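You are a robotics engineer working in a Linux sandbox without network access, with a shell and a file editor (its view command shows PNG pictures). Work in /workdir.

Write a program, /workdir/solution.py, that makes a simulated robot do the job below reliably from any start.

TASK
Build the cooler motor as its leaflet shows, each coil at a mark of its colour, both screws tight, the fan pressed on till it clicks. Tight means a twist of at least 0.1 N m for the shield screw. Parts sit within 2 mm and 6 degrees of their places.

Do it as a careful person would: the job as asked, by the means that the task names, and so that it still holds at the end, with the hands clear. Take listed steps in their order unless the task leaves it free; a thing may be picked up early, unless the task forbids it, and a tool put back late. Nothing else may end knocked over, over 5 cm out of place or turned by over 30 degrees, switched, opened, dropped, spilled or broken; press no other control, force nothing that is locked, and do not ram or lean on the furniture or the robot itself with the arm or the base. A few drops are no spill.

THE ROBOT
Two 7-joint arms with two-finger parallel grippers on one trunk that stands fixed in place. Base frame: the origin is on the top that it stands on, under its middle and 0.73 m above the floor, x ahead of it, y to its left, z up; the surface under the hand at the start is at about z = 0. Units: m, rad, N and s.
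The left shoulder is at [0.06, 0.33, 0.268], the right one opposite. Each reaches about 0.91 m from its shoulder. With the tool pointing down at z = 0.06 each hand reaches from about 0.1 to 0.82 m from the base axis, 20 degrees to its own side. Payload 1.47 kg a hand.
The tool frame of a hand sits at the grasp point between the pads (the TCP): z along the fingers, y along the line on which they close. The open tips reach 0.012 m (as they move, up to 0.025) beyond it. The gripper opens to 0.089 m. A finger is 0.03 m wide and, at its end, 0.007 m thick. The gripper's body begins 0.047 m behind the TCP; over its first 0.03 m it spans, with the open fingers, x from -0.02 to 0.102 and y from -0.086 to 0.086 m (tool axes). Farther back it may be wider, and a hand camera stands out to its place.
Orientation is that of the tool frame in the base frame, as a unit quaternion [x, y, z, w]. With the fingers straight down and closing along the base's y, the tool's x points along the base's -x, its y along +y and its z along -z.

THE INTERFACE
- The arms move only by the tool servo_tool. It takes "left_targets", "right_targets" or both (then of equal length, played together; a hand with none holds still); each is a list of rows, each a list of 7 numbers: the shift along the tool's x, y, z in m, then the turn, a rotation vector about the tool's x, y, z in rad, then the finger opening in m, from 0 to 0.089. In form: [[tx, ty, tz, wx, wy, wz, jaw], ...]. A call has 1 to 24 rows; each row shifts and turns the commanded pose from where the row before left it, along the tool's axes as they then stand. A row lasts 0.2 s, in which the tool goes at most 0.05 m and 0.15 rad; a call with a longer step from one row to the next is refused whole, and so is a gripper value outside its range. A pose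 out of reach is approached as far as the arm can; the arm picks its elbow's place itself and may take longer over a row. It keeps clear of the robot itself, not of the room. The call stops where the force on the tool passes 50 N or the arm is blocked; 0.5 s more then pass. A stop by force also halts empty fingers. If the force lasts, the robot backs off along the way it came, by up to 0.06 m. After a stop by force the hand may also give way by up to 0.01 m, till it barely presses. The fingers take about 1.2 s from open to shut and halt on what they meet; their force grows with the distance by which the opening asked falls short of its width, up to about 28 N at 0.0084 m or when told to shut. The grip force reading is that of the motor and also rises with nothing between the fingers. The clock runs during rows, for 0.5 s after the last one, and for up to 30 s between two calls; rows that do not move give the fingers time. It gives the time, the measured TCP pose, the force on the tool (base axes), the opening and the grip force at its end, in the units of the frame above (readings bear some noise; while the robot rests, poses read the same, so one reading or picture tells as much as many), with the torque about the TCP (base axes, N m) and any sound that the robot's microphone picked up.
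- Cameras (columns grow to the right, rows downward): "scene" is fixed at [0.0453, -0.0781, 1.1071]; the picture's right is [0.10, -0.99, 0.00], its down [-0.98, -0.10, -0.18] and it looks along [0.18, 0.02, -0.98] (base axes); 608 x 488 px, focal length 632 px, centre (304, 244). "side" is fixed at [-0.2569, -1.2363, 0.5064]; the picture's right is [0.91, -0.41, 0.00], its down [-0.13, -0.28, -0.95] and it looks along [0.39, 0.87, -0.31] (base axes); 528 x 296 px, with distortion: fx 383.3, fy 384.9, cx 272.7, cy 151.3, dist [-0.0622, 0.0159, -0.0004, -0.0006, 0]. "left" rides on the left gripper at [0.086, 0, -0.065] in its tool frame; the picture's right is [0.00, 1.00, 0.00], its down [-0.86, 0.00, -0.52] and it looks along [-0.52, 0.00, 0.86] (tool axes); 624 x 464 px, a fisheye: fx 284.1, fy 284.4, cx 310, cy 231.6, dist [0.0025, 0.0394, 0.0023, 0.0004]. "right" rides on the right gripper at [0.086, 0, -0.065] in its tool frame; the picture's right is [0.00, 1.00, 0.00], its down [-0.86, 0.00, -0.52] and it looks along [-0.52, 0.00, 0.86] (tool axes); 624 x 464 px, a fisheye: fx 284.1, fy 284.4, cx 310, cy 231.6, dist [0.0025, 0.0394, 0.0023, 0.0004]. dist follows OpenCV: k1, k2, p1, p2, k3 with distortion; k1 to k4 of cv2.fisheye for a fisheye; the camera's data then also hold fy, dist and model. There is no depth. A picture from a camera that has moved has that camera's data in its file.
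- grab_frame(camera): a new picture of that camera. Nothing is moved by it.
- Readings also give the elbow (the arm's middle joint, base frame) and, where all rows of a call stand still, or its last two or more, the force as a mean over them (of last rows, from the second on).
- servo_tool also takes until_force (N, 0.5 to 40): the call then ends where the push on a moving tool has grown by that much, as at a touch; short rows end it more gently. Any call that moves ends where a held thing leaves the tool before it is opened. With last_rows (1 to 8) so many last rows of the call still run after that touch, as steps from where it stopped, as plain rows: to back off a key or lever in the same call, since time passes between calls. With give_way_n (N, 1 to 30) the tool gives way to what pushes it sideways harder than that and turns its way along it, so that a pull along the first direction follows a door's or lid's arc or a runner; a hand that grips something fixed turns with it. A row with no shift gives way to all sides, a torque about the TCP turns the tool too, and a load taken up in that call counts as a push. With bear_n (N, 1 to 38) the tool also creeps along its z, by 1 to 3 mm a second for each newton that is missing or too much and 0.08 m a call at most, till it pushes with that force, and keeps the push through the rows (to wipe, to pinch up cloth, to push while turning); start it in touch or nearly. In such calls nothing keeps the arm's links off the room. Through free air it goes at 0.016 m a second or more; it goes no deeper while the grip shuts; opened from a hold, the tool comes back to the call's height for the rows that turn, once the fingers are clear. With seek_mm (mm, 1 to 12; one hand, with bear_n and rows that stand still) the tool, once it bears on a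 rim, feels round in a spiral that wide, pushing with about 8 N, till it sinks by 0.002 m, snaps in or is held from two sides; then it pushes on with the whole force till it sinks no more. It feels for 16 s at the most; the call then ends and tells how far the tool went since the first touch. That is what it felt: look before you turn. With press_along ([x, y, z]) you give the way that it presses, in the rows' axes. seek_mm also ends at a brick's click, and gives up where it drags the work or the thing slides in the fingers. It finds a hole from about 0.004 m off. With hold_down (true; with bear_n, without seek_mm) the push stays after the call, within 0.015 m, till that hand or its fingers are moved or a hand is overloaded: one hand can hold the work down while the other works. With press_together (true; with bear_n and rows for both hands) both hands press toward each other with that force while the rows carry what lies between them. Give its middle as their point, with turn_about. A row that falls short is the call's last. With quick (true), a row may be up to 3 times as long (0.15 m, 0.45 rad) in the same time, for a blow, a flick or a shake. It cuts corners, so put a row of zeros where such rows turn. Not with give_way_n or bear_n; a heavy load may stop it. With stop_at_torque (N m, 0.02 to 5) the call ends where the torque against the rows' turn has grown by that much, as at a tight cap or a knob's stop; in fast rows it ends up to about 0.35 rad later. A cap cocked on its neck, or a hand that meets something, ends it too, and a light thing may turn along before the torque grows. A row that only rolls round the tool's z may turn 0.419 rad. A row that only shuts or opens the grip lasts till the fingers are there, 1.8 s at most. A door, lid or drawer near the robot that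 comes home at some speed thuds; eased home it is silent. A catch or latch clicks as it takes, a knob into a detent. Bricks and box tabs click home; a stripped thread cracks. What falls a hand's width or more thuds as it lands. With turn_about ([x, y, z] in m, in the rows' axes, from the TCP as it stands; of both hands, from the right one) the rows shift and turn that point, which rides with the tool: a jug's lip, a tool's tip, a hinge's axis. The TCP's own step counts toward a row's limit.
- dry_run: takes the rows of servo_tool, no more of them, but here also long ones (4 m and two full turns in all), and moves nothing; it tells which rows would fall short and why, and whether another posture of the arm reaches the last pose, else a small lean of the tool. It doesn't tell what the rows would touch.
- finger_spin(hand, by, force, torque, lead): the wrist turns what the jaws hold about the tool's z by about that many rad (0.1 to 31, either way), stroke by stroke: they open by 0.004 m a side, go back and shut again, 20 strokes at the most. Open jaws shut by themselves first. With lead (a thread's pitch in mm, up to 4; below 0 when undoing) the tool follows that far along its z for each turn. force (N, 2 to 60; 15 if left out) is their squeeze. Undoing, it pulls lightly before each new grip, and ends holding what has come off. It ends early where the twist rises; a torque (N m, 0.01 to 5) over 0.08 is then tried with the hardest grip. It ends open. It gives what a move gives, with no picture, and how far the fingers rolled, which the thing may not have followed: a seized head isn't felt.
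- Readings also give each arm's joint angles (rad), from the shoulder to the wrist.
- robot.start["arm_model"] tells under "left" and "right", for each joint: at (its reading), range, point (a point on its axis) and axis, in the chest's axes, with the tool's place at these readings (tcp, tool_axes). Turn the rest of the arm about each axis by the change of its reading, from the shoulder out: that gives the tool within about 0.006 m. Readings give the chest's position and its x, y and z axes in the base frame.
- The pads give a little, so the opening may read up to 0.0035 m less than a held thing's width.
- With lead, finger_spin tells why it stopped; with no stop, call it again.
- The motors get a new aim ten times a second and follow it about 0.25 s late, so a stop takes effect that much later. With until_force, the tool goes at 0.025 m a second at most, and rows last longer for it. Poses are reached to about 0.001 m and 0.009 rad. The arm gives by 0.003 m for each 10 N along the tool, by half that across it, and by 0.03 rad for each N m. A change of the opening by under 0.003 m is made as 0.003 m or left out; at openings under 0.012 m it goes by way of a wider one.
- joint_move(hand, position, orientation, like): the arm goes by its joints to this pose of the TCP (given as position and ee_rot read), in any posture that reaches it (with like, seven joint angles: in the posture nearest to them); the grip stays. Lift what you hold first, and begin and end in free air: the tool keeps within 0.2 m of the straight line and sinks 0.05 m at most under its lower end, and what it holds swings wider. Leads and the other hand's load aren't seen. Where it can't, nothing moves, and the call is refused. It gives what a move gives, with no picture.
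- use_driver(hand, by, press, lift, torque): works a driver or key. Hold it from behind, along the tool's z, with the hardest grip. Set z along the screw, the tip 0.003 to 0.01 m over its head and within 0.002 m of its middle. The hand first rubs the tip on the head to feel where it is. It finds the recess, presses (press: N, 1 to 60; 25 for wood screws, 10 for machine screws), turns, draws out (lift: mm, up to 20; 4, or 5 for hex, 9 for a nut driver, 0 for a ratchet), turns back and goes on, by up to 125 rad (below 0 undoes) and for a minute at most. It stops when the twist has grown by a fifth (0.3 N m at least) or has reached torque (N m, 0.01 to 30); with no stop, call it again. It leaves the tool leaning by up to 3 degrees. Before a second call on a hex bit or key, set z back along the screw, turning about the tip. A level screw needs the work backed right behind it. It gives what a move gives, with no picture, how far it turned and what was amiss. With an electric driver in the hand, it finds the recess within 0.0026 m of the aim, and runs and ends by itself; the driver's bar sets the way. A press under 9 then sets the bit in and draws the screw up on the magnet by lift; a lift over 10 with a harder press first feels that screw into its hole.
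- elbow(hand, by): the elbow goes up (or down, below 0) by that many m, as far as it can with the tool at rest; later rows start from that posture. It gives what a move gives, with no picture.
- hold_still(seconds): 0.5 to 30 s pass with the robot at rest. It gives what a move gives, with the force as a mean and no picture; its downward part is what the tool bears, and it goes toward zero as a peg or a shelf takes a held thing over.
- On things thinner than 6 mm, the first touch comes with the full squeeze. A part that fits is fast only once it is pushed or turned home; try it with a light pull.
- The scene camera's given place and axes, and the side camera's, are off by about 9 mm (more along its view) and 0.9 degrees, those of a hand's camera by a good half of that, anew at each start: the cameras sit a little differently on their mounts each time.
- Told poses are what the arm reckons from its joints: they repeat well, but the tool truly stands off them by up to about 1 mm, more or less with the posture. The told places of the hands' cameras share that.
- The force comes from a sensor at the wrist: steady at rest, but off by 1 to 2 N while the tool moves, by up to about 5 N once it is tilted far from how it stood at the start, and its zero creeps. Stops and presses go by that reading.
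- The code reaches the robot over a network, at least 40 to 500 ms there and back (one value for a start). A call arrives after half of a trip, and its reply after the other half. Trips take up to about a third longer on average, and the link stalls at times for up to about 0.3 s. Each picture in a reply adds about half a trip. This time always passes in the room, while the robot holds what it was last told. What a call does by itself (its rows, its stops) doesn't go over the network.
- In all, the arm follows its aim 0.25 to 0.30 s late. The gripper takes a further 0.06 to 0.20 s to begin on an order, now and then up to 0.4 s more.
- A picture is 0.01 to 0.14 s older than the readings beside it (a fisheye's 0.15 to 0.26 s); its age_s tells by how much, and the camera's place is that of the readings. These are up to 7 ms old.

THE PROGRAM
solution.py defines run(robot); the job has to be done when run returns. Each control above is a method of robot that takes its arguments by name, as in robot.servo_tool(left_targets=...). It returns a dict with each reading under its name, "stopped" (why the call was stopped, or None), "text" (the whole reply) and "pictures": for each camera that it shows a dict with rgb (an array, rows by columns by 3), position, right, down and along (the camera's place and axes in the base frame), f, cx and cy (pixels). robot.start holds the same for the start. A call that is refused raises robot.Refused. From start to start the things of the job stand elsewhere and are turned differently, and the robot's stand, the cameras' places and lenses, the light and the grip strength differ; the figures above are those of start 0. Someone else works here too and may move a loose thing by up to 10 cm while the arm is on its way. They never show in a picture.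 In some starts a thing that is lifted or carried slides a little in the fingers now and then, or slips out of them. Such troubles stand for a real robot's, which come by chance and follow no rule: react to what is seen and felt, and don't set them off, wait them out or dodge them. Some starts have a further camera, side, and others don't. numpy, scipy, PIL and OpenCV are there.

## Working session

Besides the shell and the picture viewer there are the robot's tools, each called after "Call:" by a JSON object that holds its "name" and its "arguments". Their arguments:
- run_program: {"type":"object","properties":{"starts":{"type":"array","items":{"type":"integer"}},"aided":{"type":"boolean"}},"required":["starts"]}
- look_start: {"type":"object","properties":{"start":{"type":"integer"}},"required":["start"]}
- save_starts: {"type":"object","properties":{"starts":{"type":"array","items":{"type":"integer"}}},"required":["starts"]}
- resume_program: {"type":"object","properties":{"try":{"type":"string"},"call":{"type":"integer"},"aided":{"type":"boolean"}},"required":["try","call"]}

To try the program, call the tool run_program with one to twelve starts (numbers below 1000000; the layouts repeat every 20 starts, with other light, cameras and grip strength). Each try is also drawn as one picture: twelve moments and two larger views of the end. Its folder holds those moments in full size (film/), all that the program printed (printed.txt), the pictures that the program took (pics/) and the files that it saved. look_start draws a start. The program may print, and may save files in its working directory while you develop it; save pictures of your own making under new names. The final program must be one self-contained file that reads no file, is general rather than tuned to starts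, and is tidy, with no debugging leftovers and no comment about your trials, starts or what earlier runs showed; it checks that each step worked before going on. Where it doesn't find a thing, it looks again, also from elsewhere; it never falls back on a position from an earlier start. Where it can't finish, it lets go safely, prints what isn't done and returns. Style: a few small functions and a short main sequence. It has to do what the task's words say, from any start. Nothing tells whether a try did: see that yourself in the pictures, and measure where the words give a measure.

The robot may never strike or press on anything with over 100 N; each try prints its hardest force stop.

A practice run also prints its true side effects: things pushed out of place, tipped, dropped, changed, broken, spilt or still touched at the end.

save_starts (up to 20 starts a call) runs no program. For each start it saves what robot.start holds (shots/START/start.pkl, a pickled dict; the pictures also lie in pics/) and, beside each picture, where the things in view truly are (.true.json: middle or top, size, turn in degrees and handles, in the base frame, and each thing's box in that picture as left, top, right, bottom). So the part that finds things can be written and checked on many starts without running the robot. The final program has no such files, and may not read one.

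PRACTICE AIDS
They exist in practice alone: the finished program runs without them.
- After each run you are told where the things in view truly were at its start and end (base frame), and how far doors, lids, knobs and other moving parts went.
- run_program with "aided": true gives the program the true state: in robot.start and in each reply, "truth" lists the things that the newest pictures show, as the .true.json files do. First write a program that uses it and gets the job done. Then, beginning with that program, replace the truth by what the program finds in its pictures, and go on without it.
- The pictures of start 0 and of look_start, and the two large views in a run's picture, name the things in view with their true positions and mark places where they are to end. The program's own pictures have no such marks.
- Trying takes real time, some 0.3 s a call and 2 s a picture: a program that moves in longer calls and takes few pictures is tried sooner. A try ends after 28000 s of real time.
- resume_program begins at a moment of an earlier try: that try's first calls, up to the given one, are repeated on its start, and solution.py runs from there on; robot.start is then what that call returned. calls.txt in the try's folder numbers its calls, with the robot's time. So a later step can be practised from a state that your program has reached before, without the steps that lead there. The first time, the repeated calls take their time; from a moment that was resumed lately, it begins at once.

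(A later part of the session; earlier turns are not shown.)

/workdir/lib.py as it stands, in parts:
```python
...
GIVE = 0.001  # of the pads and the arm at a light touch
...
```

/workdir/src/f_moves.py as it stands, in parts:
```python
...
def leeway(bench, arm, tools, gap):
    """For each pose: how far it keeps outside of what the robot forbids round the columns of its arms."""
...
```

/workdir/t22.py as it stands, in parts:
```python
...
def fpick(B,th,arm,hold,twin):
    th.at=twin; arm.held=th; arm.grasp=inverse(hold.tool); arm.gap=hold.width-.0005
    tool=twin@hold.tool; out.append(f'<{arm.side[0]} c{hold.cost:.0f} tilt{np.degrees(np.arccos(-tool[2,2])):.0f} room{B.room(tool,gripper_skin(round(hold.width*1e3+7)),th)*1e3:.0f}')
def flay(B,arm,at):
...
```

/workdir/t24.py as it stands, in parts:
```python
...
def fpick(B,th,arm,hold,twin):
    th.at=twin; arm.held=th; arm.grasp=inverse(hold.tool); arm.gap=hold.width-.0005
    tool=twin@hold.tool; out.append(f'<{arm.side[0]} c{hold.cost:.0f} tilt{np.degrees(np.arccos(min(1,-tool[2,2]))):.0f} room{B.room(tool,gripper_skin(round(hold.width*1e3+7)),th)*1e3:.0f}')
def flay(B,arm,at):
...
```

```bash
cd /workdir; sed -i 's/round(hold.width\*1e3+7)/round(hold.opening*1e3)/; s/np.arccos(-tool\[2,2\])/np.arccos(min(1,-tool[2,2]))/' t22.py t24.py; cat t21.py | head -30; (timeout 560 python t22.py 0 10 > o1.txt 2>&1 &); timeout 560 python t22.py 10 20 > o2.txt 2>&1; sleep 10; cat o1.txt o2.txt | sed 's/ coil//g; s/room/r/g; s/tilt/t/g; s/ z1.0//g' | cut -c1-520
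```

```text
from dev import *
import lib,sys
lib.note=lambda *a: None
import os
FLIP=int(os.environ.get('FLIP',180))
def truth_bench(n):
    B=Bench(Fake(n)); T=all_truth(n); w=next(t for t in T if 'washer' in t['name']); H=np.array([w['centre'][0]+.115,w['centre'][1]+.182,0])
    B.things=[Thing(HOUSING,shift(*H)@shift(z=.021),1,True),Thing(LEAFLET,shift(*H)@shift(.274,0,.132),1),Thing(BLOCK,shift(*H)@shift(.09,-.24,.0075),1),Thing(RAIL,shift(*H)@shift(-.115,-.245,.004),1)]
    for t in T:
        k=kind_of(t)
        if k in (HOUSING,LEAFLET): continue
        at=true_pose(t)
        if k is SCREW: at=k.resting(shift(*t['centre'])@turn('z',t['yaw']+FLIP)@k.stances[0][0])
        if k is ROTOR and t['tilt']>10: at=k.resting(shift(*t['centre'])@turn('z',t['yaw'])@turn('y',t['tilt']))
        B.things.append(Thing(k,at,1))
    B.marks={RED_COIL:[0,90,180,270],YELLOW_COIL:[45,135,225,315]}
    for a in B.arms: B.look(a,B.robot.start)
    return B,H
if __name__=='__main__':
  for n in range(int(sys.argv[1]),int(sys.argv[2])):
    B,H=truth_bench(n); out=[]; t0=time.time()
    for st in BEFORE_SCREWING+AFTER_SCREWING:
        th=next((t for t in B.of(st.kind) if not t.fitted),None)
        if not th: out.append(st.kind.name[:3]+':-'); continue
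        seats=st.seats(B); goals=[shift(z=st.drop*MM)@B.motor@s for s in seats]; log=[]; lib.note=lambda *a: log.append(a)
        mv=best_move(B,th,th.at,dict.fromkeys(B.arms,goals),HOLDS[st.kind])
        if mv:
            c,at=handiest(B,mv[0],th,goals,mv[1]); th.at=shift(z=-st.drop*MM)@at
            out.append(f"{st.kind.name[:3]}:{mv[0].side[0]}{log[0][2]}"+(f"/{mv[1].cost:.0f}" if mv[1].cost else ''))
        else:
0 33 red [0.09, 0.01] <l c1 t20 r11 [0.24, -0.03]> <r c0 t0 r30 | red [0.16, 0.18] <l c1 t20 r15 [0.24, -0.03]> <l c0 t0 r30 | red [0.16, 0.23] <l c3 t33 r13 [0.24, -0.03]> <r c0 t0 r30 | yellow [0.22, 0.18] <r c0 t0 r30 [0.3, 0.03]> <l c0 t0 r30
1 15 
2 32 red [0.1, 0.01] <l c2 t20 r15 [0.3, -0.09]> <r c0 t0 r30 | red [0.14, 0.13] <l c1 t20 r30 [0.3, -0.09]> <l c0 t0 r28 | red [0.2, 0.36] <l c2 t33 r30 [0.3, -0.09]> <l c0 t0 r26
3 39 red [0.14, 0.23] <l c3 t33 r30 [0.36, -0.03]> <r c0 t0 r21 | red [0.23, 0.25] <l c1 t20 r10 [0.36, -0.03]> <l c0 t0 r27 | red [0.16, 0.48] <l c1 t20 r30 [0.36, -0.03]> <r c0 t0 r27
4 29 red [0.11, 0.14] <l c1 t20 r26 [0.24, 0.03]> <r c0 t0 r27 | red [0.18, 0.21] <l c1 t20 r30 [0.24, 0.03]> <l c0 t0 r29
5 36 red [0.2, 0.29] <l c1 t20 r17 [0.3, 0.03]> <r c0 t0 r30 | slinger [0.1, -0.26] <r c4 t35 r16 [0.36, 0.03]> <r c0 t0 r18
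6 25 red [0.13, -0.17] <r c1 t20 r27 [0.36, 0.09]> <r c0 t0 r30 | red [0.1, 0.17] <l c2 t20 r12 [0.36, 0.09]> <r c0 t0 r30
7 41 red [0.14, 0.25] <l c2 t33 r17 [0.3, 0.09]> <r c0 t0 r15 | red [0.22, 0.26] <l c1 t20 r15 [0.3, 0.09]> <r c0 t0 r15 | red [0.18, 0.33] <l c2 t33 r8 [0.3, 0.09]> <l c0 t0 r15 | screw [0.59, -0.23] neither hand gets at the screw
8 38 red [0.06, 0.16] <l c1 t20 r17 [0.42, -0.03]> <l c0 t0 r30 | red [0.11, 0.24] <l c4 t45 r8 [0.42, -0.03]> <l c0 t0 r13 | red [0.0, 0.22] <l c2 t33 r30 [0.42, -0.03]> <r c0 t0 r30 | yellow [0.15, 0.12] <r c1 t0 r30 [0.42, -0.03]> <l c0 t0 r19 | yellow [0.15, 0.29] <l c3 t33 r13 [0.42, -0.03]> <r c0 t0 r19 | screw [0.46, -0.26] <r c2 t0 r17 [0.42, -0.03] z0.2> <r c3 t50 r17
9 46 red [0.14, 0.2] <l c2 t33 r14 [0.36, -0.03]> <l c0 t0 r24 | red [0.15, 0.36] <l c3 t33 r13 [0.36, -0.03]> <r c0 t0 r19 | yellow [0.19, 0.22] <l c1 t20 r21 [0.36, -0.03]> <l c0 t0 r27 | yellow [0.26, 0.3] <l c2 t20 r22 [0.36, -0.03]> <l c0 t0 r21 | yellow [0.23, 0.37] <l c1 t20 r30 [0.36, -0.03]> <r c0 t0 r28 | screw [0.41, -0.34] <r c2 t0 r30 [0.36, -0.03] z0.2> <l c3 t50 r18
10 26 red [0.1, 0.21] <l c2 t33 r30 [0.3, 0.09]> <r c0 t0 r15 | red [0.24, 0.26] <l c1 t20 r11 [0.3, 0.09]> <r c0 t0 r15 | red [0.26, 0.4] <l c1 t20 r20 [0.3, 0.09]> <l c0 t0 r15 | yellow [0.22, 0.19] <l c1 t20 r30 [0.3, 0.09]> <r c0 t0 r15
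11 25 red [0.14, 0.19] <l c1 t20 r18 [0.3, 0.09]> <r c0 t0 r15 | red [0.14, 0.25] <l c2 t33 r18 [0.3, 0.09]> <r c0 t0 r15 | red [0.25, 0.35] <l c1 t20 r14 [0.3, 0.09]> <l c0 t0 r15
12 33 red [0.22, 0.23] <l c1 t20 r19 [0.24, -0.03]> <l c0 t0 r20 | red [0.2, 0.29] <l c2 t33 r28 [0.24, -0.03]> <r c0 t0 r20 | screw [0.38, -0.23] <r c2 t0 r16 [0.36, 0.03] z0.2> <l c3 t50 r30 | slinger [0.14, -0.38] <r c4 t35 r2 [0.36, 0.03]> <r c0 t0 r18
13 28 red [0.17, -0.19] <r c1 t20 r8 [0.36, -0.03]> <l c0 t0 r30 | red [0.06, -0.1] <l c1 t20 r23 [0.36, -0.03]> <r c0 t0 r30
14 29 red [0.17, 0.16] <l c2 t20 r14 [0.42, 0.03]> <l c0 t0 r13 | red [0.18, 0.21] <l c1 t20 r17 [0.42, 0.03]> <l c0 t0 r13 | red [0.24, 0.23] <l c1 t20 r19 [0.42, 0.03]> <l c0 t0 r30 | yellow [0.2, 0.29] <l c2 t20 r16 [0.42, 0.03]> <l c0 t0 r13 | yellow [0.26, 0.32] <l c2 t20 r30 [0.42, 0.03]> <r c0 t0 r30
15 40 red [0.08, 0.07] <r c2 t20 r9 [0.3, 0.09]> <l c0 t0 r13 | red [0.14, 0.24] <l c2 t33 r30 [0.3, 0.09]> <r c0 t0 r12 | screw [0.48, -0.17] <l c2 t0 r17 [0.36, 0.03] z0.2> <r c3 t50 r30
16 38 red [0.18, 0.33] <l c3 t33 r29 [0.3, 0.03]> <l c0 t0 r30 | yellow [0.16, 0.26] <l c3 t33 r30 [0.3, 0.03]> <l c0 t0 r30 | screw [0.32, -0.24] <l c2 t0 r30 [0.36, 0.03] z0.2> <r c3 t50 r30
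17 34 red [0.19, 0.19] <l c2 t20 r9 [0.3, -0.09]> <r c0 t0 r30 | red [0.19, 0.25] <l c2 t33 r22 [0.3, -0.09]> <l c0 t0 r26 | red [0.19, 0.36] <l c2 t33 r30 [0.3, -0.09]> <l c0 t0 r26 | screw [0.48, -0.12] <l c2 t0 r9 [0.3, 0.09] z0.2> <l c3 t50 r22
18 33 red [0.2, 0.19] <l c1 t20 r30 [0.36, 0.03]> <r c0 t0 r16 | red [0.25, 0.35] <l c2 t20 r30 [0.36, 0.03]> <r c0 t0 r16 | spacer [0.11, -0.26] neither hand gets at the spacer
19 39 red [0.17, 0.24] <l c1 t20 r4 [0.42, -0.09]> <l c0 t0 r29 | red [0.25, 0.23] <l c2 t20 r27 [0.42, -0.09]> <r c0 t0 r29 | red [0.16, 0.19] <l c1 t20 r30 [0.42, -0.09]> <r c0 t0 r29 | yellow [0.2, 0.33] <l c2 t33 r30 [0.3, 0.09]> <r c0 t0 r15 | screw [0.29, -0.13] <l c2 t0 r10 [0.3, 0.09] z0.2> <l c3 t50 r22
```

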